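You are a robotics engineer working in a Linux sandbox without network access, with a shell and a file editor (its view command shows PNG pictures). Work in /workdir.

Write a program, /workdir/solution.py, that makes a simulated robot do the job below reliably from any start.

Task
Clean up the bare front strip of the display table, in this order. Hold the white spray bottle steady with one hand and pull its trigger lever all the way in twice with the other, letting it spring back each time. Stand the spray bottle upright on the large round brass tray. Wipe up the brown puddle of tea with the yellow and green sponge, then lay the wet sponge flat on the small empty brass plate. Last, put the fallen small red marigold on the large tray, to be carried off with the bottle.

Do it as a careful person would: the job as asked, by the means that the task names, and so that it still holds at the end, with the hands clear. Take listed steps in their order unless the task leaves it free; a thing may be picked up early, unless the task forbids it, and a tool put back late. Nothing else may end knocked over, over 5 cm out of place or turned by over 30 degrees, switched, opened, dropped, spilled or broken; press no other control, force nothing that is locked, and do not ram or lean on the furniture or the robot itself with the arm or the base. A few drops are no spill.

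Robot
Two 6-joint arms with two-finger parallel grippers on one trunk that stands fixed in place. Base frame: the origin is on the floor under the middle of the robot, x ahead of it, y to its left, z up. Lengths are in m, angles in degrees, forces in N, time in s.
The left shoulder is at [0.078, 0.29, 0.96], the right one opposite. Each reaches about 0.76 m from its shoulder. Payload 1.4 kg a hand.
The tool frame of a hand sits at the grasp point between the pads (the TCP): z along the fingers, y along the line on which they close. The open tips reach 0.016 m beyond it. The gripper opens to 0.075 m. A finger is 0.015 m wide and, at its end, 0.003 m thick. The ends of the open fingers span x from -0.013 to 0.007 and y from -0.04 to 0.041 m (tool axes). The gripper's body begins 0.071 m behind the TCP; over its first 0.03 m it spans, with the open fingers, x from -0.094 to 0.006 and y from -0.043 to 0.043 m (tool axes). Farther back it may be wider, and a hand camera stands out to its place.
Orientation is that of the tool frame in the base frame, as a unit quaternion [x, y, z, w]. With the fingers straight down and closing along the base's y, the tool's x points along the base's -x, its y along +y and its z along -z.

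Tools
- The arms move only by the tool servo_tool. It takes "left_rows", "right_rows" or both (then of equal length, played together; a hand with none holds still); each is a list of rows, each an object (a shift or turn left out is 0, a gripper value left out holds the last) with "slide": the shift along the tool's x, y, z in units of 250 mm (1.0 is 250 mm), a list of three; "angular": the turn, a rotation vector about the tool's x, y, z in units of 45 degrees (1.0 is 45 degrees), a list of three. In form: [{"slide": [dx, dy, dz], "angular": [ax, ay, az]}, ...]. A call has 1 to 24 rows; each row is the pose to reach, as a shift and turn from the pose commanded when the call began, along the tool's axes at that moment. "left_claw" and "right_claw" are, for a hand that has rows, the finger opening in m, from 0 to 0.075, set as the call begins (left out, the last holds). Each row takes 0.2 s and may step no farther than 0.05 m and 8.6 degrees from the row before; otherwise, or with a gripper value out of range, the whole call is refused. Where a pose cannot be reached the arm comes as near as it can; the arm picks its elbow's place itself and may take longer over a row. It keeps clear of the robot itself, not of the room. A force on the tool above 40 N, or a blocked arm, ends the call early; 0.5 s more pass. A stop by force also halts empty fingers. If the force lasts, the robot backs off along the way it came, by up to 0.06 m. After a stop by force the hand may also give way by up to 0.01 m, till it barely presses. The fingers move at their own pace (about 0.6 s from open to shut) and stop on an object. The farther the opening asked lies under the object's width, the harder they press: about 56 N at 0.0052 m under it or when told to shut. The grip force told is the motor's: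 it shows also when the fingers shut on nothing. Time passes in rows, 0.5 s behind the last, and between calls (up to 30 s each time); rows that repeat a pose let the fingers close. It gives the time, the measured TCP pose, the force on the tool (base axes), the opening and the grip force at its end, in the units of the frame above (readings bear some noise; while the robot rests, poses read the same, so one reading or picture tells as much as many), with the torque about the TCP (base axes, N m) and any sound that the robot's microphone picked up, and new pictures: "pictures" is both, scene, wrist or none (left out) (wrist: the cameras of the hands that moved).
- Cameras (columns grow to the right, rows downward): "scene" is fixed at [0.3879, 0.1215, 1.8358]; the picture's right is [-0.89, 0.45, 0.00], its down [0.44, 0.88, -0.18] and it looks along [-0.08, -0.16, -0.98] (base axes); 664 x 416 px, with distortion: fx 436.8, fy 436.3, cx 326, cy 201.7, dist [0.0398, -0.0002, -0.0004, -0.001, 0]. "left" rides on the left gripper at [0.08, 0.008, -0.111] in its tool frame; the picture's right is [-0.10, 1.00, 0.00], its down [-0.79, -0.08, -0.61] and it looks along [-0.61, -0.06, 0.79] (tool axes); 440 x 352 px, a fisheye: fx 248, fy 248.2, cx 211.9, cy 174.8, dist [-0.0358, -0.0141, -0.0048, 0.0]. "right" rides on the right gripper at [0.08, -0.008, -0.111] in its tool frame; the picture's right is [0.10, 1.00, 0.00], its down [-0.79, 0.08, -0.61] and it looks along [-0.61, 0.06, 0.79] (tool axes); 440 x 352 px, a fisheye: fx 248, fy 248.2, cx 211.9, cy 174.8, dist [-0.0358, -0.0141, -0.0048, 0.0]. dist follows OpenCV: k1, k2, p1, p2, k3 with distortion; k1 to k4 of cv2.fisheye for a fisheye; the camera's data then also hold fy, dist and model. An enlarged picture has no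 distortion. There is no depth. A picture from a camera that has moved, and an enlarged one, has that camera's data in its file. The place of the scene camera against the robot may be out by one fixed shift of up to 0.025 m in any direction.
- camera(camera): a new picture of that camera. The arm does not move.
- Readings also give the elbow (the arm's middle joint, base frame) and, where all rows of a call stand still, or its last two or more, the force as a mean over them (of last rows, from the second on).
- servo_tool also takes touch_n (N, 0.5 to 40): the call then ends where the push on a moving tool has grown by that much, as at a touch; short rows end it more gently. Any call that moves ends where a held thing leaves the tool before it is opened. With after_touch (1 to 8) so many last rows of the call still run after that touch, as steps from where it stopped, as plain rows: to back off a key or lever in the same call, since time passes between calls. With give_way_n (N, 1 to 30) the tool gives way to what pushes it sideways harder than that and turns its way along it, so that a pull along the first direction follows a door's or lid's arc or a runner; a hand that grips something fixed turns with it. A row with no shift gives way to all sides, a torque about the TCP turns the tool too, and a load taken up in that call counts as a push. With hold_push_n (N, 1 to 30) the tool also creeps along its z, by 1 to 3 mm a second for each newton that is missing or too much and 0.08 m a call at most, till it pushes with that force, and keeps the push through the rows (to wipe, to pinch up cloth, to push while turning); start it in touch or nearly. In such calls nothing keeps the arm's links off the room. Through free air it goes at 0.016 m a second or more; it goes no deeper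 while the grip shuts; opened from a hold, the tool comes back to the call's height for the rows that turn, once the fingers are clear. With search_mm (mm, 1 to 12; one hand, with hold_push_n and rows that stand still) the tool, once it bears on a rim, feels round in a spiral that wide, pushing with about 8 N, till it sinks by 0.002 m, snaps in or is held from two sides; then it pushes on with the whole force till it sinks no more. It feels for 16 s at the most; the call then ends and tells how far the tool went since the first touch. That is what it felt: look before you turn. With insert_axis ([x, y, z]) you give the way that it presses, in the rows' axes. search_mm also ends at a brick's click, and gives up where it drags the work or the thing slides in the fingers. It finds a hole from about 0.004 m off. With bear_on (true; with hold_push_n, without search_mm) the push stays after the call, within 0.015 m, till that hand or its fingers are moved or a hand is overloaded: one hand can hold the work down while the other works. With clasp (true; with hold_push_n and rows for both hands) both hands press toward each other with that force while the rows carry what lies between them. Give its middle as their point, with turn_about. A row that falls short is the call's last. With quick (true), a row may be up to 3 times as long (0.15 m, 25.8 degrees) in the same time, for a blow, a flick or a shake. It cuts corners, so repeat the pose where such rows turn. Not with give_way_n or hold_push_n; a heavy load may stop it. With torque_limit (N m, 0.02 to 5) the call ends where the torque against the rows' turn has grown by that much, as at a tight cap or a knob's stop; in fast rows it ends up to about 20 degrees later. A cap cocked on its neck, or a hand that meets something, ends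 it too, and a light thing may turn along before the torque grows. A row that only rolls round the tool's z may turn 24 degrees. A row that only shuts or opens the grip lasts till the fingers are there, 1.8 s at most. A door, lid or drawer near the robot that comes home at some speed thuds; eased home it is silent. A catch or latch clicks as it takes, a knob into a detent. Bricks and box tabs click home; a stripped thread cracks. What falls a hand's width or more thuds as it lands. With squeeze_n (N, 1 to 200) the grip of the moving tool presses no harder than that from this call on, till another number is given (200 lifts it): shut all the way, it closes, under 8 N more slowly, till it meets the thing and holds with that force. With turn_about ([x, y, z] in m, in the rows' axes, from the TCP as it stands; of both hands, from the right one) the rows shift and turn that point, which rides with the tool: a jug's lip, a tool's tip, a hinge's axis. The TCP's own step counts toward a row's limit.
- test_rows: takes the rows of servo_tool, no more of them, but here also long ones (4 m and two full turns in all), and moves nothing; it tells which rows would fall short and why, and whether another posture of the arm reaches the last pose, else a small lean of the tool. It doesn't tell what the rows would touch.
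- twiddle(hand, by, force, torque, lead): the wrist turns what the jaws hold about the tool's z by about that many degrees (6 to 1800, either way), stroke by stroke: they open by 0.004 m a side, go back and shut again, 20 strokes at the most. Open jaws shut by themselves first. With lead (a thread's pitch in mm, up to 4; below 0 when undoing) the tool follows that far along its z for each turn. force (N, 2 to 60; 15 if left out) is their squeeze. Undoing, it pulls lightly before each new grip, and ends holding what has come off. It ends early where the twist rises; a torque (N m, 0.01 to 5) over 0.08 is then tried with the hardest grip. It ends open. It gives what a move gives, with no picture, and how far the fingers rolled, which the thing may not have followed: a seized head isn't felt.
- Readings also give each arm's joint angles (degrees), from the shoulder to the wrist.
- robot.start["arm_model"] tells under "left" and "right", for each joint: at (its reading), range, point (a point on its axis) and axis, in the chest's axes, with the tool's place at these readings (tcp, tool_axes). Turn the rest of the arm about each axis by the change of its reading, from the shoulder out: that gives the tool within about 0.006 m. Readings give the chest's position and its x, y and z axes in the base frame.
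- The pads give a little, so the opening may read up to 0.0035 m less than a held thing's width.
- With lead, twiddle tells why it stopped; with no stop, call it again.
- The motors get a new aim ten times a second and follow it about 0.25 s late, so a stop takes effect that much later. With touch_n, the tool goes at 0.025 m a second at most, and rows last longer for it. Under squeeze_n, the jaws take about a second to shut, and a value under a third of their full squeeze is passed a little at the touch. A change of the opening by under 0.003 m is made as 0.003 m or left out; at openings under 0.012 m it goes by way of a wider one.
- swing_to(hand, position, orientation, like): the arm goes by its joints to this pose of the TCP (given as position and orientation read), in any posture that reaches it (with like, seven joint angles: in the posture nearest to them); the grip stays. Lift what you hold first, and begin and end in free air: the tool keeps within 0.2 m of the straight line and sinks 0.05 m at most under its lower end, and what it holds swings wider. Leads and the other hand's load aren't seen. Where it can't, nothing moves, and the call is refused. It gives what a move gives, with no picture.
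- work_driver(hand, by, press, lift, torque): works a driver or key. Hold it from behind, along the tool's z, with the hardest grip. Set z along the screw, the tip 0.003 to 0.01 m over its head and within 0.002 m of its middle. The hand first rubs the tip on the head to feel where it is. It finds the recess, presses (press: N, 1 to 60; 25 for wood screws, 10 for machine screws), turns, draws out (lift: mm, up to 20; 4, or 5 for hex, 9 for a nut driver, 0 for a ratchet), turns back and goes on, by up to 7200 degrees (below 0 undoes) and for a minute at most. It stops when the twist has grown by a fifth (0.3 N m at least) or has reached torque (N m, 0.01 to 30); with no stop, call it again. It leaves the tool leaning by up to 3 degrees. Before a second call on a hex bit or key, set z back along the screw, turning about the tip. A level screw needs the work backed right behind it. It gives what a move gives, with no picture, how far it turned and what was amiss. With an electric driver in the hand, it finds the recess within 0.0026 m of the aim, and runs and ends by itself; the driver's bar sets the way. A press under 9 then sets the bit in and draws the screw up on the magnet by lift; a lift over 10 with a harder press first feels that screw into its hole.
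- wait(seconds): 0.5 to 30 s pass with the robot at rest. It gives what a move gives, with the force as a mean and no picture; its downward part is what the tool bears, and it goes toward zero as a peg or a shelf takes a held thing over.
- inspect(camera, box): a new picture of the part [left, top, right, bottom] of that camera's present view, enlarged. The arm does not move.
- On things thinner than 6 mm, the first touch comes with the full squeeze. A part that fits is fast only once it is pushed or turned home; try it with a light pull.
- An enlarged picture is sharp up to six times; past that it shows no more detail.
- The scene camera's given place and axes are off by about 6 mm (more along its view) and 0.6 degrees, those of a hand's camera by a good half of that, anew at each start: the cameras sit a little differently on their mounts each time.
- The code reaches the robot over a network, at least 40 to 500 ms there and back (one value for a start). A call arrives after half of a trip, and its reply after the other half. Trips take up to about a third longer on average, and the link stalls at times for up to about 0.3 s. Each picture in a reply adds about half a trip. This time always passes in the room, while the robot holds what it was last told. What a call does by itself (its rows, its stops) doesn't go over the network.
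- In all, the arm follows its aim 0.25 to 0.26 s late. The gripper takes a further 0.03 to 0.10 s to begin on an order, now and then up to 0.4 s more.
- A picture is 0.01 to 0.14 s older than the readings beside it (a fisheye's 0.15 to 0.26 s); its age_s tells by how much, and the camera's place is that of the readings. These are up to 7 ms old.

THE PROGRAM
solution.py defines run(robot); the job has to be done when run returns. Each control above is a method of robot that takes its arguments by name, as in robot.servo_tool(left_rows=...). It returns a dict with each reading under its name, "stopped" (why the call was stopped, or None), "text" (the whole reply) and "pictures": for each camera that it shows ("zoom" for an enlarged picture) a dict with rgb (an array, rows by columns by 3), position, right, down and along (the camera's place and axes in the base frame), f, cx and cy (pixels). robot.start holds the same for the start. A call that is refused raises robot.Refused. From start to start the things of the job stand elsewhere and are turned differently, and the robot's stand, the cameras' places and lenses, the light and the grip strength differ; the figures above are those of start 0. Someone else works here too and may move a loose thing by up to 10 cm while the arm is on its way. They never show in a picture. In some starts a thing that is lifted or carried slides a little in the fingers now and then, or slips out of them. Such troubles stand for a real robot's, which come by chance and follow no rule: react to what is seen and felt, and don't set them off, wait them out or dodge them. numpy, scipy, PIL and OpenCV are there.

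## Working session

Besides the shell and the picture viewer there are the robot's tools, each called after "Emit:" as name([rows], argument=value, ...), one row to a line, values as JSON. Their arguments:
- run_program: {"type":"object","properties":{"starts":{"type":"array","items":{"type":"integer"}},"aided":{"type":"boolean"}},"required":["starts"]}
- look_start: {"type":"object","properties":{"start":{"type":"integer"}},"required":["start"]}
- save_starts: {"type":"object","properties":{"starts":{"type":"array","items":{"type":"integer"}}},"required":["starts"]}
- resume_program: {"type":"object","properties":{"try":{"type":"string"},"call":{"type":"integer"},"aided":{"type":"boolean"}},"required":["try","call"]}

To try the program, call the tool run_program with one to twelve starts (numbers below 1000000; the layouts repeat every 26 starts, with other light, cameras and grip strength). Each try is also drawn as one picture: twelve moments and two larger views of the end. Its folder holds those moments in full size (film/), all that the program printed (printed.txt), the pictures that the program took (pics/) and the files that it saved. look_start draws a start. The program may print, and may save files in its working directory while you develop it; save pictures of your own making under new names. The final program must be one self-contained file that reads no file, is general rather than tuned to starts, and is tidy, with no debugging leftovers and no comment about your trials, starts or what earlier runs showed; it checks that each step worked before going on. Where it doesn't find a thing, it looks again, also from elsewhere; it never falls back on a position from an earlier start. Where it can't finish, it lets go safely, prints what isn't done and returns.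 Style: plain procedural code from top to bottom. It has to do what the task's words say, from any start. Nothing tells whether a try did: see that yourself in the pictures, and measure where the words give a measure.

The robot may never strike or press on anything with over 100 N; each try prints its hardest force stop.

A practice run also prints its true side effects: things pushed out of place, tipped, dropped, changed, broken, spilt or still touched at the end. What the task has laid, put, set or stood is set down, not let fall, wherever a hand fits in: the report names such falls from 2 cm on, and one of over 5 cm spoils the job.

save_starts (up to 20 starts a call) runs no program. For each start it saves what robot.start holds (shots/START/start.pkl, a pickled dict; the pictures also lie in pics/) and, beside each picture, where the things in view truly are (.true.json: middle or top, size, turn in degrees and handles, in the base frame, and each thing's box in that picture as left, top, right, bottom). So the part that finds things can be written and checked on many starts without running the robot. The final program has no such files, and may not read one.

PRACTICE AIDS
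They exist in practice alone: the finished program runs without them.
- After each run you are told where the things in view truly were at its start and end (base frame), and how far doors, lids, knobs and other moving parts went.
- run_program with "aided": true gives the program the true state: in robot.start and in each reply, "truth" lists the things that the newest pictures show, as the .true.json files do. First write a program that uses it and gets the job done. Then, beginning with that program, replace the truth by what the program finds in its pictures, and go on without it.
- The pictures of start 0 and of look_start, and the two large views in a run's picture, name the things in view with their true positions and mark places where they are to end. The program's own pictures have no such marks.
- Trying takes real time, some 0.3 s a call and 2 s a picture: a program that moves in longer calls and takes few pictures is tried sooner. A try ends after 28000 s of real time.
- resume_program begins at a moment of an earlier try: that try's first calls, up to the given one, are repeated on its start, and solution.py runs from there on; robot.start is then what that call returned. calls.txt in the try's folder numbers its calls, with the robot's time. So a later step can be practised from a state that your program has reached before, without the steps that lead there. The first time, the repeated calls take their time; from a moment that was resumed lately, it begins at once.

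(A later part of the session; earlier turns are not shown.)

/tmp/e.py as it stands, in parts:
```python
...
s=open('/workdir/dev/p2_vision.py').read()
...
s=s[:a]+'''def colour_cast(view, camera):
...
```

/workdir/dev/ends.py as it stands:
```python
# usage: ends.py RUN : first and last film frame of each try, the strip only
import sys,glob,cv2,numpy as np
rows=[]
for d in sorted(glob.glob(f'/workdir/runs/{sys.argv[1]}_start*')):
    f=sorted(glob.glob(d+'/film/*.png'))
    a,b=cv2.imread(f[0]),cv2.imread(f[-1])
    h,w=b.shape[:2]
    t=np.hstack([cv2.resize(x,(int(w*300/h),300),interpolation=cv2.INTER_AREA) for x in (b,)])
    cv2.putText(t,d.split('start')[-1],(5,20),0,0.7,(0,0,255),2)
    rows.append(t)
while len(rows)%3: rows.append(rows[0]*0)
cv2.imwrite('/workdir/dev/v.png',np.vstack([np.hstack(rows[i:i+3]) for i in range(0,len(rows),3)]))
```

```bash
cd /workdir; sed -n 316,418p dev/p3_task.py; cat dev/p4_dev.py; cat dev/t70.py dev/t63.py dev/ok.py
```

```text
            if spin_bottle(robot, bottle, bottle["place"], outward(hand, bottle["place"])):
                for _ in range(2):
                    if room["pulls"] < 2:
                        pull_trigger(robot, bottle)
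                if room["pulls"] >= 2:
                    height = carry_to_tray(robot, bottle)
            release_bottle(robot, bottle, height)
        park(robot, hand)


def sink_to(robot, hand, place, axes):
    """Settle just over a low place and come straight down to it, easing off if the fingertips meet the table first."""
    if not settle(robot, hand, place + 0.007 * UP, axes, 0.002, 3, 0.01):
        return False
    free = np.array(now[hand + "_contact_force"])
    for _ in range(3):
        arrived = move(robot, hand, place, axes, step=0.004)
        if np.linalg.norm(now[hand + "_contact_force"] - free) > 5:
            return command(robot, hand, [tool(hand)])
        if not arrived or np.linalg.norm(tool(hand)[0] - place) < 0.0025:
            break
    return arrived


def take_from_table(robot, hand, seen, find, plan, offset, depth, wide, shut, squeeze):
    """Home in on a thing, close from `wide` to `shut` on the point at `offset` from its origin, and lift it a little.

    That point comes to lie `depth` beyond the TCP. `plan` gives the azimuth and pitch for a thing, or None.
    Gives the TCP's height at the grip and the pitch."""
    thing = dict(seen, place=for_hand(hand, seen))
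    grasp = plan(thing)
    if grasp is None:
        return None
    hover = thing["place"] + offset + (depth + 0.065) * UP - 0.03 * heading(grasp[0])
    reach(robot, hand, hover, attitude(*grasp), 0.08, claw=wide)
    for clearances, slack in (([0.04], 0.025 if seen["camera"] == "scene" else 0.07), ([0.028, 0.014], 0.02)):
        expected, thing = thing["place"], find(dict(look(robot, hand), near=thing["place"]))
        note("near", thing)
        if thing and apart(thing["place"], expected) > slack:
            park(robot, hand)
            again = find(look(robot, "scene"))
            if again and apart(again["place"], seen["place"]) < 0.008:
                learn_shift(hand, seen, thing["place"])
            return None
        grasp = thing and plan(thing)
        if grasp is None:
            return None
        axes = attitude(*grasp)
        place = thing["place"] + offset - depth * axes[:, 2]
        if not all(settle(robot, hand, place + clearance * UP, axes, 0.0025, 3, 0.01) for clearance in clearances):
            let_go(robot, hand, 0.08 * UP, wide)
            return None
    learn_shift(hand, seen, thing["place"])
    closer = find(dict(look(robot, hand), near=thing["place"]))
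    note("closer", closer and closer["place"] - thing["place"])
    if closer and apart(closer["place"], thing["place"]) < 0.015:
        place[:2] += (closer["place"] - thing["place"])[:2]
    if not sink_to(robot, hand, place, axes):
        let_go(robot, hand, 0.08 * UP, wide)
        return None
    note("peek", hand)
    if not grip(robot, hand, shut, 10, squeeze_n=squeeze):
        grip(robot, hand, shut, 10)
    height = tool(hand)[0][2]
    settle(robot, hand, np.r_[place[:2], height + 0.04], axes, 0.006)
    if not holding(robot, hand):
        let_go(robot, hand, 0.05 * UP, wide)
        return None
    note("peek", hand)
    return height, grasp[1]


def holding(robot, hand):
    if now[hand + "_grip_force"] < 1.5:
        grip(robot, hand, None, 2)
    return gap(hand) > 0.008 and now[hand + "_grip_force"] >= 1.5


def carry(robot, hand, place, axes, within=0.004):
    return settle(robot, hand, place, axes, within, step=0.02) and holding(robot, hand)


def set_down(robot, hand, height, opening=0.075):
    """Lower what the hand holds till it rests, let go and draw back."""
    place, axes = tool(hand)
    if holding(robot, hand):
        settle(robot, hand, np.r_[place[:2], height + 0.006], axes, 0.003, 2, 0.008)
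        move(robot, hand, np.r_[place[:2], height - 0.003], step=0.005)
    note("peek")
    let_go(robot, hand, 0.06 * UP - 0.03 * axes[:, 2], opening)


def plan_sponge_grip(sponge, offsets):
    """Across the sponge, at a pitch that also lets the right hand reach the places at these offsets from it."""
    facing = outward("right", sponge["place"])
    azimuth = facing + wrap(sponge["yaw"] - facing, 180)
    poses = [(sponge["place"], azimuth)]
    for place in sponge["place"] + offsets:
        poses.append((place + 0.04 * heading(outward("right", place)), outward("right", place)))
    spare = {pitch: min(leeway("right", np.r_[place[:2], TABLE + height], attitude(way, pitch))
                        for place, way in poses for height in (0.02, 0.06)) for pitch in range(45, 91, 5)}
    pitch = max(spare, key=lambda option: min(spare[option], 10) - 0.1 * abs(option - 70))
    return (azimuth, pitch) if spare[pitch] > -4 else None


import pickle
np.set_printoptions(precision=4, suppress=True, linewidth=220)
DATA = []
ROBOT = []
WATCH = ["spray bottle"]
LOG = open("log.txt", "w")


def brief(value):
    if isinstance(value, dict):
        return "{" + " ".join(f"{k}={len(v) if k == 'points' else brief(np.round(v[:2], 1) if k == 'lean' else v)}" for k, v in value.items() if k not in ("hold", "pulled", "axes")) + "}"
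    if isinstance(value, (float, np.floating)):
        return f"{value:.4g}"
    if isinstance(value, (tuple, list)):
        return "(" + " ".join(brief(v) for v in value) + ")"
    return str(value)


def note(*what):
    if what[0] == "watch":
        WATCH[:] = what[1:]
        return
    if what[0] == "peek":
        ROBOT[0].camera(camera=what[1] if len(what) > 1 else "scene")
        return
    print("   #", *[brief(w) for w in what], file=LOG, flush=True)


class Logged:
    def __init__(self, robot):
        self.robot, self.start, self.Refused, self.count = robot, robot.start, robot.Refused, 0

    def __getattr__(self, name):
        def call(**options):
            import inspect
            reply = getattr(self.robot, name)(**options)
            self.count += 1
            who = [f.function for f in inspect.stack()[1:5] if f.function not in ("command", "move", "sweep", "call")][:2]
            text = f"{self.count} {'<'.join(who)}"
            for hand in SIDE:
                if hand + "_rows" in options:
                    rows = options[hand + "_rows"]
                    want = tool(hand)[0] + tool(hand)[1] @ np.array(rows[-1]["slide"]) * 0.25
                    cmd = aim[hand][0] + aim[hand][1] @ np.array(rows[-1]["slide"]) * 0.25
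                    axes = Rotation.from_quat(reply[hand + "_orientation"]).as_matrix()
                    text += (f" {hand[0]} n{len(rows)} at {np.array(reply[hand + '_position'])} err {np.round((reply[hand + '_position'] - want) * 1000, 1)}"
                             f" sag {np.round((reply[hand + '_position'] - cmd) * 1000).astype(int)} az {azimuth_of(axes[:, 1]) - 90:.1f} p {-np.degrees(np.arcsin(axes[2, 2])):.1f} r {np.degrees(np.arcsin(axes[2, 1])):.1f}"
                             f" F {reply[hand + '_contact_force']} gap {reply[hand + '_finger_gap']} {reply[hand + '_grip_force']}")
            if reply.get("stopped"):
                text += " STOP " + str(reply["stopped"])
            extra = [l for l in reply["text"].splitlines() if not l.startswith(("stops so", "left_", "right_", "chest", "time_s", "stopped", "left j", "right j")) and name == "servo_tool"]
            text += " | ".join([""] + extra)[:300]
            if reply.get("pictures"):
                DATA.append(dict(tag=f"{self.count} {name} {options.get('camera')} {who[-1]}", pictures=reply["pictures"], truth=reply.get("truth"),
                                 now={k: v for k, v in now.items() if k not in ("pictures", "truth", "text", "arm_model")}, room=dict(room, **mount), balance=dict(balance)))
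                text += f" {name} {options.get('camera')}"
                if name == "camera":
                    for t in reply.get("truth") or []:
                        if t["name"] in WATCH:
                            text += f" T:{t['name'][:5]} {t['centre']} y{t.get('yaw')} t{t.get('tilt')} z{t.get('foot_top_z', [0])[0]}"
                        if t["name"] == "spray bottle trigger" and "spray bottle" in WATCH:
                            text += f" trig {t['now']}"
            if name != "inspect":
                print(text, file=LOG, flush=True)
            return reply
        return call


plain_run = run


def run(robot):
    try:
        ROBOT.append(Logged(robot))
        plain_run(ROBOT[0])
    finally:
        pickle.dump(DATA, open("data.pkl", "wb"))
        pickle.dump(now["arm_model"], open("arm.pkl", "wb"))
# forces/sags in the last descent of take_from_table
import re,glob,sys,numpy as np
np.set_printoptions(precision=1,suppress=True,linewidth=200)
def vec(s): return np.array([float(x) for x in s.replace(',',' ').split()])
pat=re.compile(r'^\d+ (\w+)<\S+ (\w) n\d+ at \[(.*?)\] err \[(.*?)\] sag \[(.*?)\].* F \[(.*?)\] gap (\S+)')
free={'l':[],'r':[]}; last={'l':[],'r':[]}
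for f in sorted(glob.glob('/workdir/runs/*/log.txt')):
    r=f.split('/')[-2]
    if int(r[:3])<int(sys.argv[1]): continue
    after=False; seq=[]; before=None
    for l in open(f):
        if '# closer' in l: after=True; seq=[]; free[before[0]].append(before[1]); continue
        m=pat.match(l)
        if not m: continue
        e=(vec(m[4]),vec(m[5]),vec(m[6]))
        if m[1]=='grip' and after:
            last[m[2]].append((r,seq,e)); after=False
        elif after: seq.append(e)
        before=(m[2],e)
for h in 'lr':
    F=np.array([x[2] for x in free[h]]);S=np.array([x[1] for x in free[h]])
    print(h,len(F),'free F',F.mean(0),F.std(0),np.sort(np.linalg.norm(F,axis=1))[-6:],'Fz',np.sort(F[:,2])[-6:],'sag',S.mean(0),np.sort(S[:,2])[-6:])
    print(' before grip |F|',np.sort([np.linalg.norm(x[1][-1][2]) for x in last[h]]))
    print(' first |F|',np.sort([np.linalg.norm(x[1][0][2]) for x in last[h]]))
    print(' first err',np.mean([x[1][0][0] for x in last[h]],0),np.std([x[1][0][0] for x in last[h]],0),'tries',np.bincount([len(x[1]) for x in last[h]]))
    print(' shift in grip',np.sort([np.linalg.norm(x[2][0]) for x in last[h]]))
    for r,seq,e in sorted(last[h],key=lambda x:-np.linalg.norm(x[1][-1][2]))[:4]:
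        print('  ',r,*[f'err{a} F{c} |' for a,b,c in seq])
exec(open('/workdir/dev/h.py').read())
np.set_printoptions(precision=1)
rows=[];none=0;tot=0
for f in sorted(glob.glob('/workdir/runs/*/log.txt')):
    r=f.split('/')[-2]
    if int(r[:3])<int(sys.argv[1]) or int(r[:3]) in (40,41,43,44,45): continue
    t=open(f).read(); ms=list(re.finditer(r'(\d+) grip<take_from_table l .*? sag \[(.*?)\] az \S+ p (\S+) .* gap (\S+) \S+.*\n\d+ settle.* gap (\S+)',t))
    if not ms: continue
    D=load(r); tot+=1
    M=D[-1]['room']
    if M.get('left') is None or M.get('right') is None: print(r,'mount none',M.get('left'),M.get('right'))
    for m in ms[:2]:
        d=next(d for d in D if d['tag'].startswith(f'{int(m[1])-1} '))
        v=asview(d); place,axes,g=v['hand']
        raw=dict(v,position=list(d['pictures'].values())[0]['position'])
        e=None; used=d['room'].get('left')
        best=e if e is not None else used
        if best is None: continue
        found=find_marigold(dict(raw,position=raw['position']+axes@best,near=place-0.008*UP))
        if not found: print(r,'not found'); continue
        rel=found['place']-place; az=azimuth_of(axes[:,2])
        rows.append((1000*rel@heading(az),1000*rel[2],1000*(axes.T@rel)[[0,2]],r,float(m[3]),m[2].split()[2],m[4],m[5],None if e is None else e*1000,None if used is None else used*1000))
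rows.sort(key=lambda x:x[2][0])
for x in rows[:6]+rows[-12:]: print(f'{x[0]:.1f} {x[1]:.1f}',*x[2:])
A=np.array([[x[0],x[1],*x[2]] for x in rows if float(x[7])>0.01]);print(tot,len(A),A.mean(0),A.std(0),np.percentile(A,[2,98],axis=0))
print('miss',[(x[3],x[2]) for x in rows if float(x[7])<0.01])
# one line per run: events and end geometry from the log and the last truth
exec(open('/workdir/dev/h.py').read())
for r in sorted(glob.glob(f'/workdir/runs/{sys.argv[1]}_*/log.txt')):
    r=r.split('/')[-2];log=open(f'/workdir/runs/{r}/log.txt').read()
    f=lambda p:re.findall(p,log)
    print(r[4:],'plans',len(f('# plan ')),'clicks',len(f('click')),'foot',[x[:5] for x in f(r'foot reach (\S+)')],'tea',f(r'tea left (\d+)'),
          'grips',len(f('grip<take_from_table')),'stops',[x[:60] for x in f(r'STOP stopped (.*)')],'heard',set(f(r'heard: (\w+)'))-{'click'},'fallback',len(f(r'# search \S+ (?:left|right)')),'none',len(f(r'None\n')))
```

```bash
cd /workdir; grep -n "def " dev/p2_vision.py; sed -n '/^def find_marigold/,/^def [a-z_]*(/p' dev/p2_vision.py; cat dev/x_window.py; python3 dev/ends.py 063
```

```text
3:def project(view, points):
17:def scale_at(view, point):
22:def ramp(value, zero, one):
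26:def tints(rgb, blur=0.7):
33:def amplified(view, gains):
37:def mount_error(view, place, axes, opening):
58:def ring(radius_x, radius_y, height, squareness=2.0, count=24):
65:def drum(radius, low, high):
69:def slab(outline, width):
73:def render(view, parts, place, axes):
82:def render_bottle(view, place, axes, pulled=0.0):
103:def fingers_seen(view):
113:def fit_shape(draw, evidence, weight, guess, steps, spreads, blurs):
120:            def misfit(at):
134:def bottle_colours(rgb):
144:def coloured(rgb):
149:def crop(view, points, margin, longest=200):
163:def slide_template(pairs):
173:def halo(mask, width):
178:def bottle_match(view, place, axes, pulled=0.0):
187:def white_top(view, place, yaw):
193:def whitened(view, place, yaw):
204:def fit_bottle(view, place, yaw, spreads, pulled=0.0):
214:    def pose(values):
217:    def draw(values):
231:def slide_bottle(view, guesses):
246:def bottle_from_hand(view, place, yaw):
253:def flatten(view, corner, size, height, cell):
260:def patch(inside, cell, half):
266:def mean_over(evidence, template):
270:def find_cloth(view, cast):
279:def strip_map(view, height, cell=0.002):
283:def bare_tints(view):
290:def colour_cast(view, camera):
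302:def colour_gains(view, cast):
315:def bottle_from_above(view):
322:        def box(back, front, side):
323:            def inside(dx, dy):
338:def standing_bottle(view, near):
353:def sponge_green(rgb):
358:def marigold_red(rgb):
363:def glare(rgb):
367:def brass(rgb, bare):
376:def sponge_pad(low=-0.006, high=0.0):
382:def dish_shape(radius, depth):
386:def marigold_shape():
391:def fit_solid(view, points, colours, place, yaw, spreads, blurs=(6, 3, 1)):
399:    def pose(values):
402:    def draw(values):
414:def peak(view, score, x, y, height):
422:def find_sponge(view):
427:        def box(margin):
439:def find_marigold(view):
452:def find_dish(view, dish):
458:    def band(evidence, inner, outer):
468:    def rim(part):
478:def without(view, *solids):
484:def find_tray(view):
488:def find_plate(view):
492:def view_slack(view):
497:def view_lean(view):
501:def pillar(place, radius, height):
506:def tea_map(view, level):
521:def find_puddle(view):
def find_marigold(view):
    rgb, x, y = strip_map(view, TABLE + 0.014)
    red = marigold_red(rgb)
    score = (mean_over(red, patch(lambda dx, dy: np.hypot(dx, dy) < 0.015, 0.002, 0.016))
             - 1.5 * mean_over(red, patch(lambda dx, dy: np.abs(np.hypot(dx, dy) - 0.029) < 0.005, 0.002, 0.035)))
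    place, score, _ = peak(view, score - 0.3 * (x > room["cloth"] + 0.01), x, y, TABLE + 0.012)
    if score < 0.35:
        return None
    found = fit_solid(view, marigold_shape(), lambda part: (marigold_red(part["rgb"]), 1.0), place, 0,
                      [0.02, 0.02, view_slack(view), 0.01, 0.01, 0.01], (3, 1))
    return found if found and found["match"] > (0.6 if "hand" in view else 0.33) else None


def find_dish(view, dish):


class Done(Exception):
    pass


def run(robot):
    ROBOT.append(Logged(robot))
    robot = ROBOT[0]
    now.update(robot.start)
    room.update(pulls=2, bottle=None, puddle=None, dry=True, laid=1)
    balance.update(dict.fromkeys(robot.start["pictures"], np.ones(3)))
    for hand in SIDE:
        aim[hand], shift[hand] = tool(hand), np.zeros(3)
    get_ready(robot)
    room["bottle"] = search_bottle(robot)
    real = sink_to

    def true():
        t = next(t for t in robot.camera(camera="left")["truth"] if t["name"] == "red marigold")
        return np.array(t["centre"]), t["tilt"]

    def experiment(robot, hand, place, axes):
        first, h, out = true()[0], heading(azimuth_of(axes[:, 2])), []
        moved = np.zeros(3)
        for d in STEPS:
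            real(robot, hand, place + moved + d * 0.001 * h, axes)
            true()
            rel = tool(hand)[0] - place - moved
            grip(robot, hand, 0.0, 10, squeeze_n=6)
            g = gap(hand)
            grip(robot, hand, MARIGOLD_GAP, 4)
            at, tilt = true()
            out.append(f"{1000 * rel @ h:.0f}/{1000 * rel[2]:.0f}:{1000 * g:.1f}" + (f" m{1000 * (at - first - moved) @ h:.0f}" if abs((at - first - moved) @ h) > 0.0015 else "") + (f" t{tilt}" if tilt > 3 else ""))
            moved = (at - first) * [1, 1, 0]
            if tilt > 20 or g < 0.01:
                break
            settle(robot, hand, place + moved + 0.02 * UP, axes, 0.004, 2)
        print("RES", *out, sep=" | ", file=LOG, flush=True)
        raise Done

    globals()["sink_to"] = experiment
    try:
        do_marigold(robot)
    except Done:
        pass
    pickle.dump(DATA, open("data.pkl", "wb"))
```

```bash
cd /workdir; grep -H "^RES" runs/06[45]_*/log.txt | sed 's/runs.//; s/.log.txt//'; python3 dev/t63.py 54
```

```text
064_start2008:RES | 2/1:23.0 | 8/4:0.0 m-12
064_start2015:RES | 2/1:23.8 | 5/0:23.8 | 13/3:0.0 m-12
064_start2025:RES | 1/6:22.0 | 9/3:0.0 m-10
064_start2026:RES | 1/1:24.0 | 6/2:23.2 | 13/4:0.0 m-17 t57
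064_start2028:RES | 0/-1:23.1 | 7/2:0.0 m-18
064_start505:RES | 3/2:23.0 | 7/4:0.0 m-37 t57
065_start2008:RES | -0/-1:24.1 | -4/-2:25.2 | -7/1:24.2 | -12/0:23.9 | -14/-1:23.2 | -17/-1:23.9 | -19/4:23.0 | -22/9:23.0
065_start2015:RES | 0/0:22.9 | -5/-0:22.9 | -5/8:22.9 | -10/5:23.5 | -12/6:22.9 | -16/-1:23.5 | -17/8:23.8 | -24/1:0.0 m11
065_start2025:RES | -6/3:23.9 | -4/3:25.3 | -9/1:23.6 | -11/-0:23.4 | -14/8:23.6 | -17/2:23.2 | -23/2:23.0 | -17/7:23.6
065_start2026:RES | 1/4:24.6 | -6/5:25.7 | -8/-1:25.1 | -10/-1:23.5 | -13/4:22.4 | -17/6:24.3 | -17/5:24.0 | -22/6:21.9
065_start2028:RES | 0/2:23.7 | -5/-0:23.7 | -6/0:25.0 | -13/-1:25.0 | -16/-1:23.1 | -19/-1:23.3 | -16/9:23.3 | -22/6:23.1
065_start505:RES | -0/0:23.0 | -5/-2:23.1 | -9/-2:23.2 | -10/6:23.2 | -13/4:23.8 | -17/6:21.3 | -18/6:0.0 m20 t57
15.3 -9.2 [-6.3 16.7] 055_start517 50.5 17 0.0234 0.023 None [-0.5  2.6  2.2]
11.7 -8.6 [-3.6 14.1] 057_start2008 48.1 8 0.0225 0.0227 None [ 1.3 -0.1 -3.2]
10.4 -7.2 [-3.3 12.2] 059_start155 49.7 1 0.023 0.023 None [-0.8  1.2 -0.3]
9.0 -7.0 [-2.5 11.1] 055_start516 49.0 5 0.0231 0.0231 None [ 1.6  4.3 -5.9]
9.2 -7.6 [-2.2 11.8] 055_start521 50.0 8 0.0241 0.0241 None [-2.1 -1.3 -2.8]
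8.1 -6.5 [-2.1 10.2] 055_start523 50.0 4 0.025 0.025 None [ 5.4  0.6 -4.5]
2.7 -4.9 [1.1 5.5] 054_start510 49.9 7 0.023 0.023 None [-2.  -0.7 -2.1]
4.2 -7.2 [1.4 8.2] 054_start515 50.2 4 0.0229 0.0229 None [-2.2 -3.6  1.2]
3.6 -6.7 [1.6 7.5] 054_start509 49.8 10 0.0233 0.0233 None [-1.2 -1.9 -1.8]
4.4 -10.9 [ 3.6 11.2] 059_start505 49.9 5 0.0249 0.0249 None [ 2.8  2.2 -8.2]
0.9 -6.9 [3.8 5.9] 054_start163 49.7 5 0.0232 0.0232 None [ 4.3  3.7 -3.4]
4.5 -11.3 [ 3.9 11.5] 059_start517 49.5 2 0.0218 0.0222 None [-0.5  2.3  2.2]
1.7 -8.4 [4.1 7.5] 054_start514 49.7 7 0.0229 0.0241 None [-0.   0.8 -0.2]
1.7 -9.0 [4.5 8. ] 054_start505 50.0 7 0.0238 0.0238 None [ 3.   2.8 -8.2]
1.0 -9.3 [5.2 7.8] 054_start557 50.0 6 0.0235 0.0235 None [2.  1.7 0.2]
-1.1 -7.5 [5.7 5. ] 054_start511 49.4 6 0.0196 0.0196 None [ 0.4 -0.8 -1.8]
-0.4 -9.9 [6.7 7.3] 054_start427 50.3 8 0.025 0.025 None [-1.7  3.3 -0.1]
-1.3 -10.6 [7.9 7.2] 054_start513 49.2 8 0.022 0.022 None [-2.7  0.2  1.3]
32 32 [ 5.7 -7.8  0.8  9.6] [3.8 1.7 3.2 2.7] [[ -1.2 -11.1  -4.6   4.9]
 [ 13.1  -4.3   7.1  15.1]]
miss []
```

View /workdir/dev/v.png

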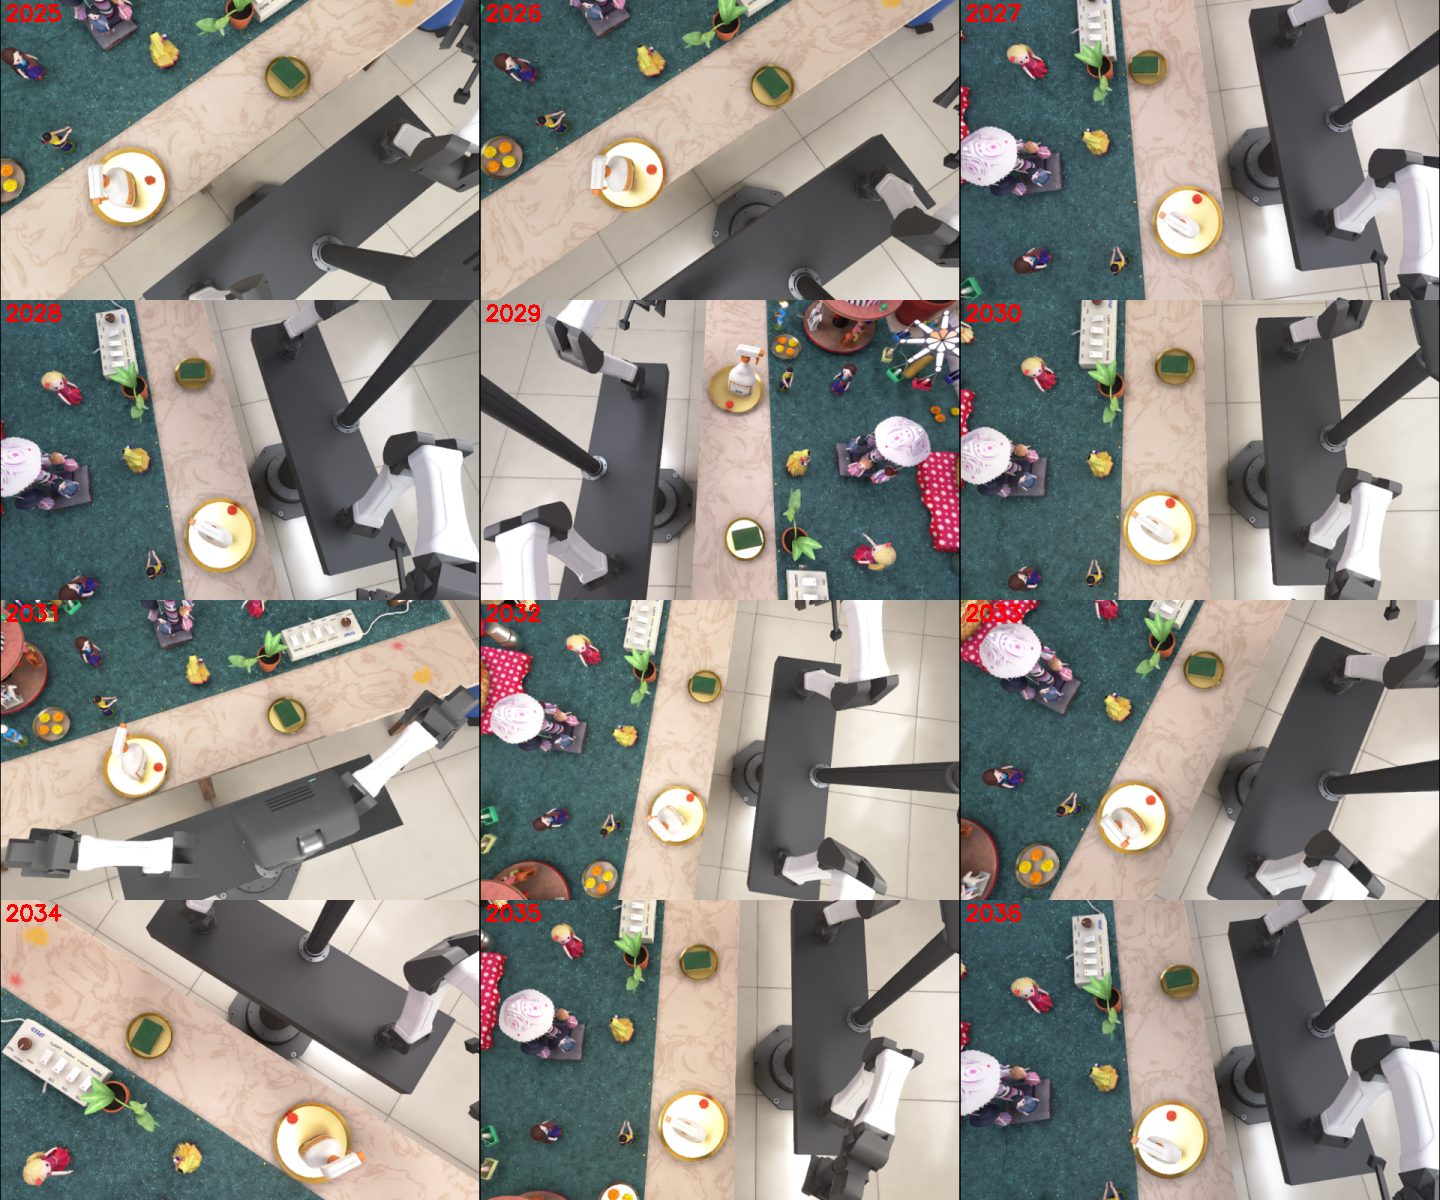

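```bash
cd /workdir; cat > dev/t71.py <<'E'
import re,glob,sys,numpy as np
np.set_printoptions(precision=1,suppress=True,linewidth=200)
def vec(s): return np.array([float(x) for x in s.replace(',',' ').split()])
pat=re.compile(r'^\d+ (\S+) (\w) n\d+ at \[(.*?)\] err \[(.*?)\] sag \[(.*?)\].* F \[(.*?)\] gap (\S+)')
for f in sorted(glob.glob('/workdir/runs/*/log.txt')):
    r=f.split('/')[-2]
    if int(r[:3])<int(sys.argv[1]): continue
    prev=None; seq=[]
    for l in open(f):
        m=pat.match(l)
        if not m: continue
        e=(m[1],vec(m[3]),vec(m[4]),vec(m[5]),vec(m[6]))
        if m[1].startswith('sink_to<'): 
            if not seq: free=prev
            seq.append(e)
        elif seq:
            d=[x[4]-free[4] for x in seq]
            if max(np.linalg.norm(x) for x in d)>5 and m[2]=='l':
                print(r[4:],'free',free[4],'sag',free[3][2],'|',*[f'dF{a} ez{x[2][2]:.0f} sag{x[3][2]:.0f} z{1000*x[1][2]:.0f} |' for a,x in zip(d,seq)])
            seq=[]
        prev=e
E
python3 dev/t71.py 58
```

```text
start155 free [-4.6  2.1  0.4] sag -1.0 | dF[0.3 0.5 2.1] ez5 sag4 z771 | dF[ 4.3 -1.5  1.6] ez5 sag9 z771 | dF[-4.9  2.2  2.7] ez-2 sag7 z764 | dF[ 7.1 -4.3 -0.5] ez-6 sag1 z766 |
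start517 free [2.2 0.2 1.6] sag 6.0 | dF[ 1.5 -2.1 -0.9] ez4 sag10 z767 | dF[-8.1  2.1  2.4] ez2 sag12 z766 | dF[-2.9 -0.2 -1.3] ez-11 sag1 z767 |
start2008 free [-5.3  2.4  2.9] sag 2.0 | dF[ 5.  -2.1 -0.2] ez4 sag6 z779 | dF[ 3.7 -1.6 -3.6] ez-6 sag0 z778 |
start2015 free [-5.2  3.7  2.3] sag 2.0 | dF[ 3.9 -3.5 -0.2] ez5 sag7 z785 | dF[ 8.2 -6.1 -2.2] ez-9 sag-2 z783 |
start2025 free [-4.1  4.7  0.7] sag 0.0 | dF[ 6.3 -2.2  0.2] ez5 sag5 z767 | dF[ 6.4 -5.7 -2.3] ez-6 sag0 z767 |
start2025 free [ 4.3 -0.1  0.1] sag 8.0 | dF[ 0.3 -0.6  1.2] ez4 sag12 z765 | dF[-10.4   4.6   3.5] ez2 sag14 z764 | dF[-8.9  2.4  1.1] ez-14 sag1 z764 |
start2026 free [-6.6  3.   2.4] sag 7.0 | dF[ 9.5 -2.7 -1.4] ez3 sag11 z774 | dF[18.5 -8.1 -3.2] ez-12 sag-1 z773 |
start2026 free [-15.3   7.    4.1] sag 7.0 | dF[16.5 -8.1 -3. ] ez4 sag11 z774 | dF[ 24.  -11.9  -5. ] ez-10 sag1 z775 |
start505 free [-7.   2.5  1.8] sag 5.0 | dF[ 4.1 -0.6  1. ] ez-2 sag4 z792 | dF[ 7.2 -1.2  0. ] ez2 sag5 z795 | dF[ 3.7 -1.8 -2.9] ez-6 sag0 z795 |
start505 free [-7.4  4.   1.9] sag 3.0 | dF[ 6.8 -3.6  1.8] ez3 sag6 z797 | dF[ 5.1 -3.3 -2.3] ez-6 sag1 z797 |
start2008 free [-3.3 -0.1  2.8] sag 8.0 | dF[ 8.1 -1.  -3.7] ez-2 sag6 z770 | dF[ 9.3 -0.1 -3.4] ez-4 sag2 z773 |
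start2008 free [ 1.2 -1.8  0.1] sag 7.0 | dF[-4.1  2.   2.4] ez-0 sag6 z772 | dF[-1.   1.2 -0.6] ez-6 sag1 z773 |
start2008 free [ 0.7 -0.4  2.4] sag 7.0 | dF[-4.7  0.6  0.4] ez-0 sag7 z772 | dF[-5.4  0.  -0.9] ez-2 sag5 z770 | dF[-4.6 -0.1 -3.3] ez-4 sag1 z772 |
start2008 free [-4.4 -0.3  1.5] sag 5.0 | dF[ 5.5 -1.1  0.9] ez3 sag8 z776 | dF[ 1.8  0.6 -1.7] ez-8 sag0 z776 |
start2008 free [ 5.  -0.7  0.1] sag 2.0 | dF[-5.8  0.6  2.2] ez7 sag8 z779 | dF[-8.4  1.6 -0.2] ez-6 sag2 z781 |
start2015 free [ 1.5 -1.4  0.9] sag 7.0 | dF[-8.6  5.4  0.6] ez-1 sag6 z779 | dF[ 1.2 -1.  -1.6] ez-5 sag1 z780 |
start2015 free [-3.4  1.6 -1.6] sag -8.0 | dF[ 1.2 -0.6  3.3] ez8 sag1 z788 | dF[-5.4  3.8  3.7] ez7 sag8 z787 | dF[ 2.  -1.   0.6] ez-7 sag1 z788 |
start2015 free [ 7.6 -5.8 -3.3] sag -8.0 | dF[-8.   6.3  3.4] ez5 sag-3 z785 | dF[-4.   2.6  2.9] ez3 sag0 z785 |
start2015 free [ 0.4 -0.1 -2.5] sag -11.0 | dF[ 2.9 -2.8  1.9] ez6 sag-5 z786 | dF[0.9 0.1 3.6] ez5 sag0 z786 | dF[-6.4  4.5  4.6] ez5 sag5 z785 | dF[-0.4  0.7  2.4] ez-4 sag1 z786 |
start2015 free [ 3.4 -2.5 -0.8] sag -8.0 | dF[-3.7  2.7  1.9] ez8 sag0 z788 | dF[-4.9  2.8  2.1] ez8 sag8 z788 | dF[-5.9  4.9  0.4] ez-8 sag-1 z788 |
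start2015 free [ 2.1 -1.2 -1.1] sag -8.0 | dF[-1.4  0.9  1.4] ez8 sag0 z788 | dF[-2.3  0.7  2.8] ez7 sag7 z787 | dF[-3.7  1.3  4. ] ez2 sag9 z782 | dF[ 0.1 -0.8 -0.2] ez-10 sag-1 z781 |
start2025 free [-10.8   7.4   7. ] sag -3.0 | dF[ 4.4 -1.9  1.4] ez3 sag0 z764 | dF[0.  0.5 5.5] ez3 sag2 z764 | dF[13.9 -9.7 -5. ] ez-5 sag1 z765 |
start2025 free [-0.3  0.9  1.1] sag 5.0 | dF[-6.8  2.2  3.2] ez2 sag8 z764 | dF[ 3.6 -2.1 -1.3] ez-7 sag1 z765 |
start2025 free [ 4.2 -0.3  1.5] sag 6.0 | dF[-4.4  1.7  0.9] ez3 sag9 z765 | dF[-7.   2.7  1.4] ez0 sag9 z762 | dF[-2.8 -1.1 -2.1] ez-8 sag1 z762 |
start2025 free [ 3.7 -0.2  1.7] sag 2.0 | dF[-3.1  1.4  2.3] ez9 sag11 z771 | dF[-4.8  2.9  1. ] ez-1 sag10 z761 | dF[-2.9 -0.5 -3.4] ez-10 sag0 z762 |
start2025 free [ 4.6 -1.  -0.9] sag -5.0 | dF[-5.8  2.5  2. ] ez8 sag3 z770 | dF[-1.1 -0.3  0. ] ez-3 sag0 z770 |
start2025 free [ 5.  -1.1 -3.9] sag -7.0 | dF[-6.9  4.1  3.9] ez3 sag-4 z765 | dF[-3.   0.8  3.2] ez4 sag0 z764 |
start2025 free [-3.5  4.5 -1.2] sag -13.0 | dF[ 2.9 -1.8  0.7] ez5 sag-9 z766 | dF[0.5 1.5 3.6] ez7 sag-2 z769 | dF[ 3.5 -1.4  3.7] ez7 sag5 z769 | dF[ 0.8 -2.5  1.6] ez-5 sag0 z769 |
start2026 free [-12.    6.9   2.4] sag 4.0 | dF[ 5.2 -3.8 -0.5] ez5 sag8 z775 | dF[10.9 -7.1 -2.2] ez-9 sag0 z775 |
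start2026 free [ 5.3 -1.9 -2.7] sag -4.0 | dF[-10.6   4.6   3.8] ez9 sag4 z779 | dF[-8.1  2.6  4.4] ez-8 sag-3 z776 |
start2026 free [10.2 -4.3 -1. ] sag -2.0 | dF[-2.4  0.9  0. ] ez4 sag2 z774 | dF[-5.5  2.3  1.2] ez-1 sag1 z769 | dF[-0.3 -1.  -0.2] ez-1 sag0 z769 |
start2026 free [-1.5  1.2 -0.8] sag -10.0 | dF[-3.6  1.3  2.4] ez14 sag4 z785 | dF[-7.9  3.6  3.1] ez5 sag10 z776 | dF[-7.1  3.3  1.3] ez-11 sag-1 z775 |
start2026 free [ 2.6 -1.5 -2.5] sag -12.0 | dF[-6.6  4.2  2.8] ez6 sag-6 z776 | dF[ 4.  -2.2  0.2] ez7 sag0 z776 |
start2026 free [-1.6  1.3 -2.6] sag -14.0 | dF[ 3.1 -1.7  0.8] ez5 sag-9 z776 | dF[ 0.1 -1.   2.6] ez5 sag-4 z776 | dF[ 5.9 -3.6  2.2] ez5 sag1 z776 | dF[-4.2  1.5  2.6] ez-2 sag-1 z776 |
start2026 free [-6.5  4.2  0.8] sag -12.0 | dF[12.1 -6.1 -1.4] ez6 sag-6 z777 | dF[ 2.2 -2.3  0.6] ez5 sag-1 z776 |
start2028 free [ 2.2 -1.7 -0.2] sag -4.0 | dF[-3.   1.5  2.8] ez9 sag5 z786 | dF[-5.5  3.4  1.3] ez-2 sag3 z776 | dF[-0.4 -0.3 -1. ] ez-2 sag0 z776 |
start2028 free [ 2.9 -1.6 -2.2] sag -5.0 | dF[-4.7  3.   5.4] ez10 sag4 z787 | dF[-0.7 -0.6  1. ] ez-4 sag0 z787 |
start2028 free [ 3.  -2.2 -2.3] sag -5.0 | dF[-5.2  5.1  4. ] ez6 sag1 z783 | dF[-0.6  1.4  1.8] ez-0 sag0 z783 |
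start505 free [ 3.7 -1.3 -1.2] sag -7.0 | dF[-0.8 -0.1  2.2] ez6 sag0 z800 | dF[-4.4  1.3  2.7] ez6 sag6 z799 | dF[ 0.8 -1.1 -0.6] ez-5 sag0 z799 |
start505 free [ 3.  -1.4 -1.2] sag -7.0 | dF[-1.3  0.6  0.9] ez5 sag-2 z798 | dF[-3.1  2.   4. ] ez4 sag2 z797 | dF[-2.8  0.7  1.7] ez-1 sag0 z798 |
start505 free [ 1.8 -1.6 -4.4] sag -8.0 | dF[-1.5  2.7  5.7] ez6 sag-3 z799 | dF[ 2.1 -0.1  3. ] ez3 sag0 z799 |
start505 free [ 5.1 -1.4 -1.4] sag -7.0 | dF[-3.9  0.   1.6] ez7 sag0 z800 | dF[-5.9  1.9  3.1] ez6 sag6 z799 | dF[-4.5 -0.1  2.3] ez-6 sag0 z800 |
```

```bash
cd /workdir; ls runs | tail -60 | tr '\n' ' '; grep -n -A14 "# closer" runs/057_start2008/log.txt | tail -40 | cut -c1-210; grep -n -B8 "STOP" runs/065_start2026/log.txt | cut -c1-210
```

```text
056_start2002 056_start2003 056_start2004 056_start2005 056_start2006 056_start2007 056_start2008 056_start2009 056_start2010 056_start2011 056_start2012 057_start2007 057_start2008 058_start2007 059_start155 059_start2007 059_start2008 059_start2011 059_start505 059_start512 059_start515 059_start517 060_start2013 060_start2014 060_start2015 060_start2016 060_start2017 060_start2018 060_start2019 060_start2020 060_start2021 060_start2022 060_start2023 060_start2024 061_start2015 062_start2015 063_start2025 063_start2026 063_start2027 063_start2028 063_start2029 063_start2030 063_start2031 063_start2032 063_start2033 063_start2034 063_start2035 063_start2036 064_start2008 064_start2015 064_start2025 064_start2026 064_start2028 064_start505 065_start2008 065_start2015 065_start2025 065_start2026 065_start2028 065_start505 111:   # closer [ 0.0006 -0.0015 -0.0016]
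112-91 settle<take_from_table r n2 at [ 0.3538 -0.0435  0.7858] err [2.4 3.2 5.4] sag [4 0 5] az 84.4 p 69.4 r -0.8 F [-1.8, -1.2, 2.1] gap 0.0746 0.1
113-92 settle<take_from_table r n1 at [ 0.3516 -0.0464  0.7807] err [0.1 0.2 0.3] sag [4 0 5] az 84.3 p 69.9 r -0.1 F [-0.8, 0.5, 2.5] gap 0.0746 0.0
114-93 note<take_from_table camera right T:spong [0.355, -0.05, 0.766] yNone tNone z0
115-94 grip<take_from_table r n10 at [ 0.3514 -0.0464  0.7804] err [-0.2  0.  -0.3] sag [3 0 5] az 84.3 p 69.9 r -0.1 F [0.3, 1.8, 2.8] gap 0.0505 4.9
116-95 settle<take_from_table r n3 at [ 0.3464 -0.0503  0.8111] err [-4.6 -3.3 -9.3] sag [-2 -4 -4] az 84.3 p 71.0 r 1.0 F [-0.2, 0.0, -3.6] gap 0.0505 4.7
117-96 settle<take_from_table r n1 at [ 0.3509 -0.0468  0.8194] err [-0.6 -0.2 -0.9] sag [-2 -4 -5] az 84.4 p 70.3 r 0.3 F [-0.9, 0.9, -2.1] gap 0.0505 4.6
118-97 note<take_from_table camera right T:spong [0.354, -0.051, 0.803] yNone tNone z0
119-   # wipe [0.3405 0.0705 0.75  ] 0.025 82.5
120-98 settle<carry r n7 at [0.3481 0.0808 0.8137] err [4.1 1.3 9.8] sag [ 2 -3  3] az 83.1 p 68.7 r -1.2 F [-5.4, -7.5, 0.1] gap 0.0505 4.2
121-99 settle<carry r n1 at [0.3445 0.0797 0.8056] err [ 0.8 -0.   0.2] sag [ 3 -3  3] az 82.0 p 70.2 r -0.0 F [0.0, -1.0, -0.1] gap 0.0505 4.7
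122-100 wipe<wipe_dry r n5 at [0.3455 0.0829 0.7809] err [ 1.5  3.  12.5] sag [ 5  1 16] az 82.1 p 69.7 r -0.2 F [-1.6, -3.3, 5.6] gap 0.0505 4.9
123-101 wipe<wipe_dry r n24 at [0.3565 0.0994 0.7782] err [  5.9 -12.2  -3.1] sag [ 11 -11  13] az 81.2 p 71.6 r -0.7 F [2.3, 0.0, 5.7] gap 0.0505 5.2
124-   # trail 0.01189 0.02355
125-102 note<wipe camera scene T:spong [0.364, 0.089, 0.766] yNone tNone z0
--
173:   # closer [ 0.0036 -0.0002 -0.0006]
174-139 settle<take_from_table l n2 at [0.4647 0.1321 0.7725] err [-3.7  0.6  0.3] sag [1 0 8] az -22.7 p 50.5 r -0.1 F [-7.2, 3.0, 6.8] gap 0.0554 0.0
175-140 settle<take_from_table l n1 at [0.4651 0.1325 0.7725] err [-3.2  0.8  0.3] sag [-3  1  8] az -22.9 p 50.5 r 0.1 F [-5.5, 2.1, 7.2] gap 0.0554 0.0
176-141 settle<take_from_table l n1 at [0.4651 0.1318 0.7724] err [-3.2  0.2  0.2] sag [-6  1  8] az -22.9 p 50.7 r 0.1 F [-4.5, 2.6, 10.9] gap 0.0554 0.0
177-142 note<take_from_table camera left T:red m [0.466, 0.141, 0.762] y-131.0 t0 z0.75
178-143 grip<take_from_table l n10 at [0.4762 0.1279 0.7723] err [11.1 -3.9 -0.1] sag [ 5 -3  8] az -22.5 p 48.1 r 0.2 F [-0.6, -0.2, 2.3] gap 0.0225 7.3
179-144 settle<take_from_table l n3 at [0.4616 0.1338 0.7995] err [ -5.8   1.8 -12.6] sag [-1 -1 -5] az -22.7 p 51.7 r 0.1 F [1.3, 0.1, -3.6] gap 0.0227 8.2
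180-145 settle<take_from_table l n1 at [0.4673 0.1325 0.8124] err [-1.1  0.9  0.1] sag [-2  0 -5] az -22.6 p 50.4 r -0.2 F [0.4, 0.1, -2.6] gap 0.0227 7.9
181-146 note<take_from_table camera left T:red m [0.456, 0.139, 0.802] y-130.0 t8 z0.787
182-   # route (([0.3632 0.1679 0.7701] 60) ([0.3932 0.2198 0.7701] 60)) 0.03697
183-147 settle<carry l n14 at [0.3659 0.1663 0.8256] err [ 2.7 -1.3  5.9] sag [ 0 -1  3] az 60.0 p 49.7 r 0.1 F [-2.5, 4.3, 0.0] gap 0.0225 7.7
184-148 look<carry_marigold camera left T:red m [0.363, 0.161, 0.821] y-48.0 t5 z0.808
185-   # tray near None [0.4192 0.2912 0.7701]
186-149 settle<carry l n4 at [0.3923 0.2182 0.8147] err [-0.8 -1.7 -3.2] sag [-1 -3 -1] az 60.1 p 49.6 r 0.4 F [2.7, -3.0, -1.8] gap 0.0225 7.6
187-150 settle<carry l n1 at [0.3936 0.2201 0.818 ] err [ 0.3  0.3 -0.3] sag [ 0 -3 -1] az 60.2 p 50.0 r 0.0 F [1.9, -3.2, -1.1] gap 0.0225 7.9
67-56 sink_to<experiment l n2 at [0.651  0.0076 0.7694] err [-0.3 -0.6 -1.3] sag [3 6 1] az -26.4 p 39.6 r -0.2 F [4.7, -2.0, 0.2] gap 0.0556 0.0
68-57 sink_to<experiment l n1 at [0.6519 0.0094 0.7694] err [-1.7 -4.7 -0.7] sag [1 2 0] az -26.4 p 39.6 r -0.1 F [9.9, -5.3, -1.2] gap 0.0556 0.2
69-58 true<experiment camera left T:red m [0.651, 0.013, 0.762] y-104.0 t0 z0.75
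70-59 grip<experiment l n10 at [0.6517 0.0099 0.7691] err [-0.2  0.5 -0.3] sag [1 2 0] az -26.5 p 39.6 r -0.1 F [-3.2, 1.0, -0.8] gap 0.0251 4.5
71-60 grip<experiment l n4 at [0.6524 0.0104 0.7692] err [0.7 0.5 0.1] sag [1 3 0] az -26.3 p 39.4 r 0.0 F [4.2, -1.4, -0.6] gap 0.0562 0.2
72-61 true<experiment camera left T:red m [0.65, 0.012, 0.762] y-101.0 t0 z0.75
73-62 settle<experiment l n2 at [0.6585 0.0052 0.7944] err [1.1 1.6 3.7] sag [2 4 4] az -26.5 p 39.6 r 0.2 F [2.6, -0.5, -0.5] gap 0.0562 0.1
74-63 settle<experiment l n1 at [0.6583 0.0042 0.7932] err [0.8 0.6 2.5] sag [3 5 6] az -26.6 p 40.0 r 0.2 F [-14.2, 8.7, 1.9] gap 0.0562 0.2
75:64 settle<sink_to l n2 at [0.6486 0.0082 0.7696] err [ 0.7 -0.4 -7.9] sag [ 4  5 -2] az -26.5 p 41.0 r 0.0 F [0.0, 0.3, 0.0] gap 0.0562 0.0 STOP stopped in row 2 (left hand): the force on the tool passed its
```

```bash
cd /workdir; python3 dev/t70.py 50 | cut -c1-420; grep -n -A8 "# closer" runs/057_start2007/log.txt runs/058_start2007/log.txt | grep " l n" | cut -c6-220
```

```text
l 44 free F [-0.6  0.5  1.8] [2.4 1.4 0.8] [4.9 5.6 5.8 6.  6.1 9.7] Fz [2.7 3.1 3.1 3.3 3.3 3.4] sag [2.7 0.2 7.3] [11. 11. 11. 11. 12. 12.]
 before grip |F| [ 0.8  1.1  1.4  1.4  1.5  1.6  1.6  1.7  1.8  2.   2.   2.1  2.2  2.4  2.4  2.4  2.6  2.8  2.9  3.   3.   3.   3.2  3.2  3.3  3.4  3.5  4.2  4.3  4.3  4.6  4.7  4.9  5.1  5.9  6.   6.9  7.4  8.
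  8.3  9.4 10.6 12.1 17.2]
 first |F| [ 0.6  1.6  1.7  2.2  2.4  2.6  2.9  3.   3.   3.   3.2  3.3  3.7  3.8  3.9  4.3  4.4  4.4  4.6  4.6  4.7  5.7  5.9  6.   6.4  6.4  6.5  7.3  7.4  7.4  7.6  8.3  8.6  8.8  8.8  9.4  9.7 10.  10.2
 10.3 10.4 10.6 12.9 13.9]
 first err [-2.5  1.3 -1.4] [2.2 1.9 2.9] tries [ 0 11 12  4 10  4  3]
 shift in grip [ 0.1  0.1  0.2  0.3  0.4  0.5  0.5  0.6  0.8  0.8  0.8  1.   1.1  1.1  1.2  1.2  1.6  1.7  1.7  1.8  1.8  1.8  1.8  1.9  1.9  2.   2.   2.2  2.2  2.3  2.4  2.6  2.8  2.8  3.4  3.5  3.5  3.7  4.2
  5.8  5.9  6.5  8.6 11.8]
   055_start517 err[-4.8  3.8  2.7] F[-4.   3.2  3.9] | err[-4.5  3.3  2.3] F[-8.5  4.2  8.9] | err[-4.1  3.   2.3] F[-11.8   6.   11. ] |
   057_start2008 err[-3.7  0.6  0.3] F[-7.2  3.   6.8] | err[-3.2  0.8  0.3] F[-5.5  2.1  7.2] | err[-3.2  0.2  0.2] F[-4.5  2.6 10.9] |
   054_start155 err[-0.4 -0.9 -1.6] F[-7.9  6.7  2.3] |
   054_start515 err[-1.1  1.3  0. ] F[-8.1  3.7  2.9] |
r 32 free F [-0.5 -0.4  1.9] [1.7 1.  0.9] [3.6 3.8 4.1 4.1 4.2 5.9] Fz [2.9 2.9 3.1 3.1 3.4 4.2] sag [2.8 0.3 6.2] [ 8.  8.  8.  9. 10. 10.]
 before grip |F| [0.9 1.  1.1 1.6 1.6 2.  2.1 2.1 2.1 2.2 2.2 2.2 2.3 2.3 2.4 2.4 2.5 2.5 2.5 2.6 2.6 2.7 2.7 2.7 3.  3.1 3.1 3.2 3.3 3.3 3.4 4.3]
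 first |F| [1.6 1.6 1.9 1.9 2.1 2.1 2.1 2.2 2.2 2.2 2.3 2.4 2.4 2.5 2.5 2.5 2.6 2.6 2.7 2.8 2.9 3.  3.  3.  3.1 3.1 3.2 3.3 3.4 4.1 6.4 6.9]
 first err [0.2 0.1 0.2] [0.8 1.1 1.3] tries [ 0 22  5  3  2]
 shift in grip [0.1 0.1 0.1 0.1 0.2 0.3 0.3 0.3 0.3 0.3 0.4 0.4 0.4 0.5 0.5 0.5 0.5 0.5 0.6 0.6 0.9 0.9 1.  1.  1.  1.  1.2 1.2 1.5 1.8 2.  2.2]
   059_start512 err[1.  0.7 1.6] F[0. 0. 3.] | err[ 0.4 -0.4 -1. ] F[-1.1 -0.1  1.2] | err[-0.2 -0.7 -0. ] F[-1.8 -0.2  3.9] |
   054_start515 err[-0.9 -0.8 -0.8] F[-1.  -1.9  2.6] |
   055_start514 err[-0.2 -1.3 -1.7] F[ 2.7  1.7 -1. ] |
   059_start2011 err[1.3 1.2 1.4] F[-6.  -1.4  1.8] | err[0.8 0.4 0.3] F[ 1.  -0.5  1. ] | err[ 0.7 -0.   1.2] F[3.2 0.7 0.1] |
057_start2007/log.txt-168-133 settle<take_from_table l n2 at [0.5022 0.081  0.76  ] err [-3.   3.2  0.1] sag [1 3 8] az -26.3 p 50.7 r 0.1 F [-7.4, 3.4, 5.8] gap 0.0557 0.1
057_start2007/log.txt-169-134 settle<take_from_table l n1 at [0.5059 0.0784 0.762 ] err [0.8 0.6 2.2] sag [ 2  3 10] az -26.0 p 49.8 r 0.2 F [-1.0, 0.7, 2.7] gap 0.0557 0.0
057_start2007/log.txt-171-136 grip<take_from_table l n10 at [0.5083 0.077  0.7599] err [ 2.4 -1.4 -2.1] sag [4 2 8] az -26.0 p 49.5 r 0.3 F [-3.2, 1.3, 4.7] gap 0.0236 5.7
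057_start2007/log.txt-172-137 settle<take_from_table l n3 at [0.5025 0.0782 0.7879] err [ -2.2   0.7 -12. ] sag [ 1  2 -4] az -26.3 p 50.4 r 0.0 F [0.7, -0.1, -2.4] gap 0.0236 6.2
057_start2007/log.txt-173-138 settle<take_from_table l n1 at [0.5023 0.0782 0.7973] err [-2.7  0.5 -2.6] sag [-1  3 -7] az -26.3 p 50.8 r 0.0 F [0.8, 0.4, -3.0] gap 0.0235 5.7grep: runs/058_start2007/log.txt: No such file or directory
```

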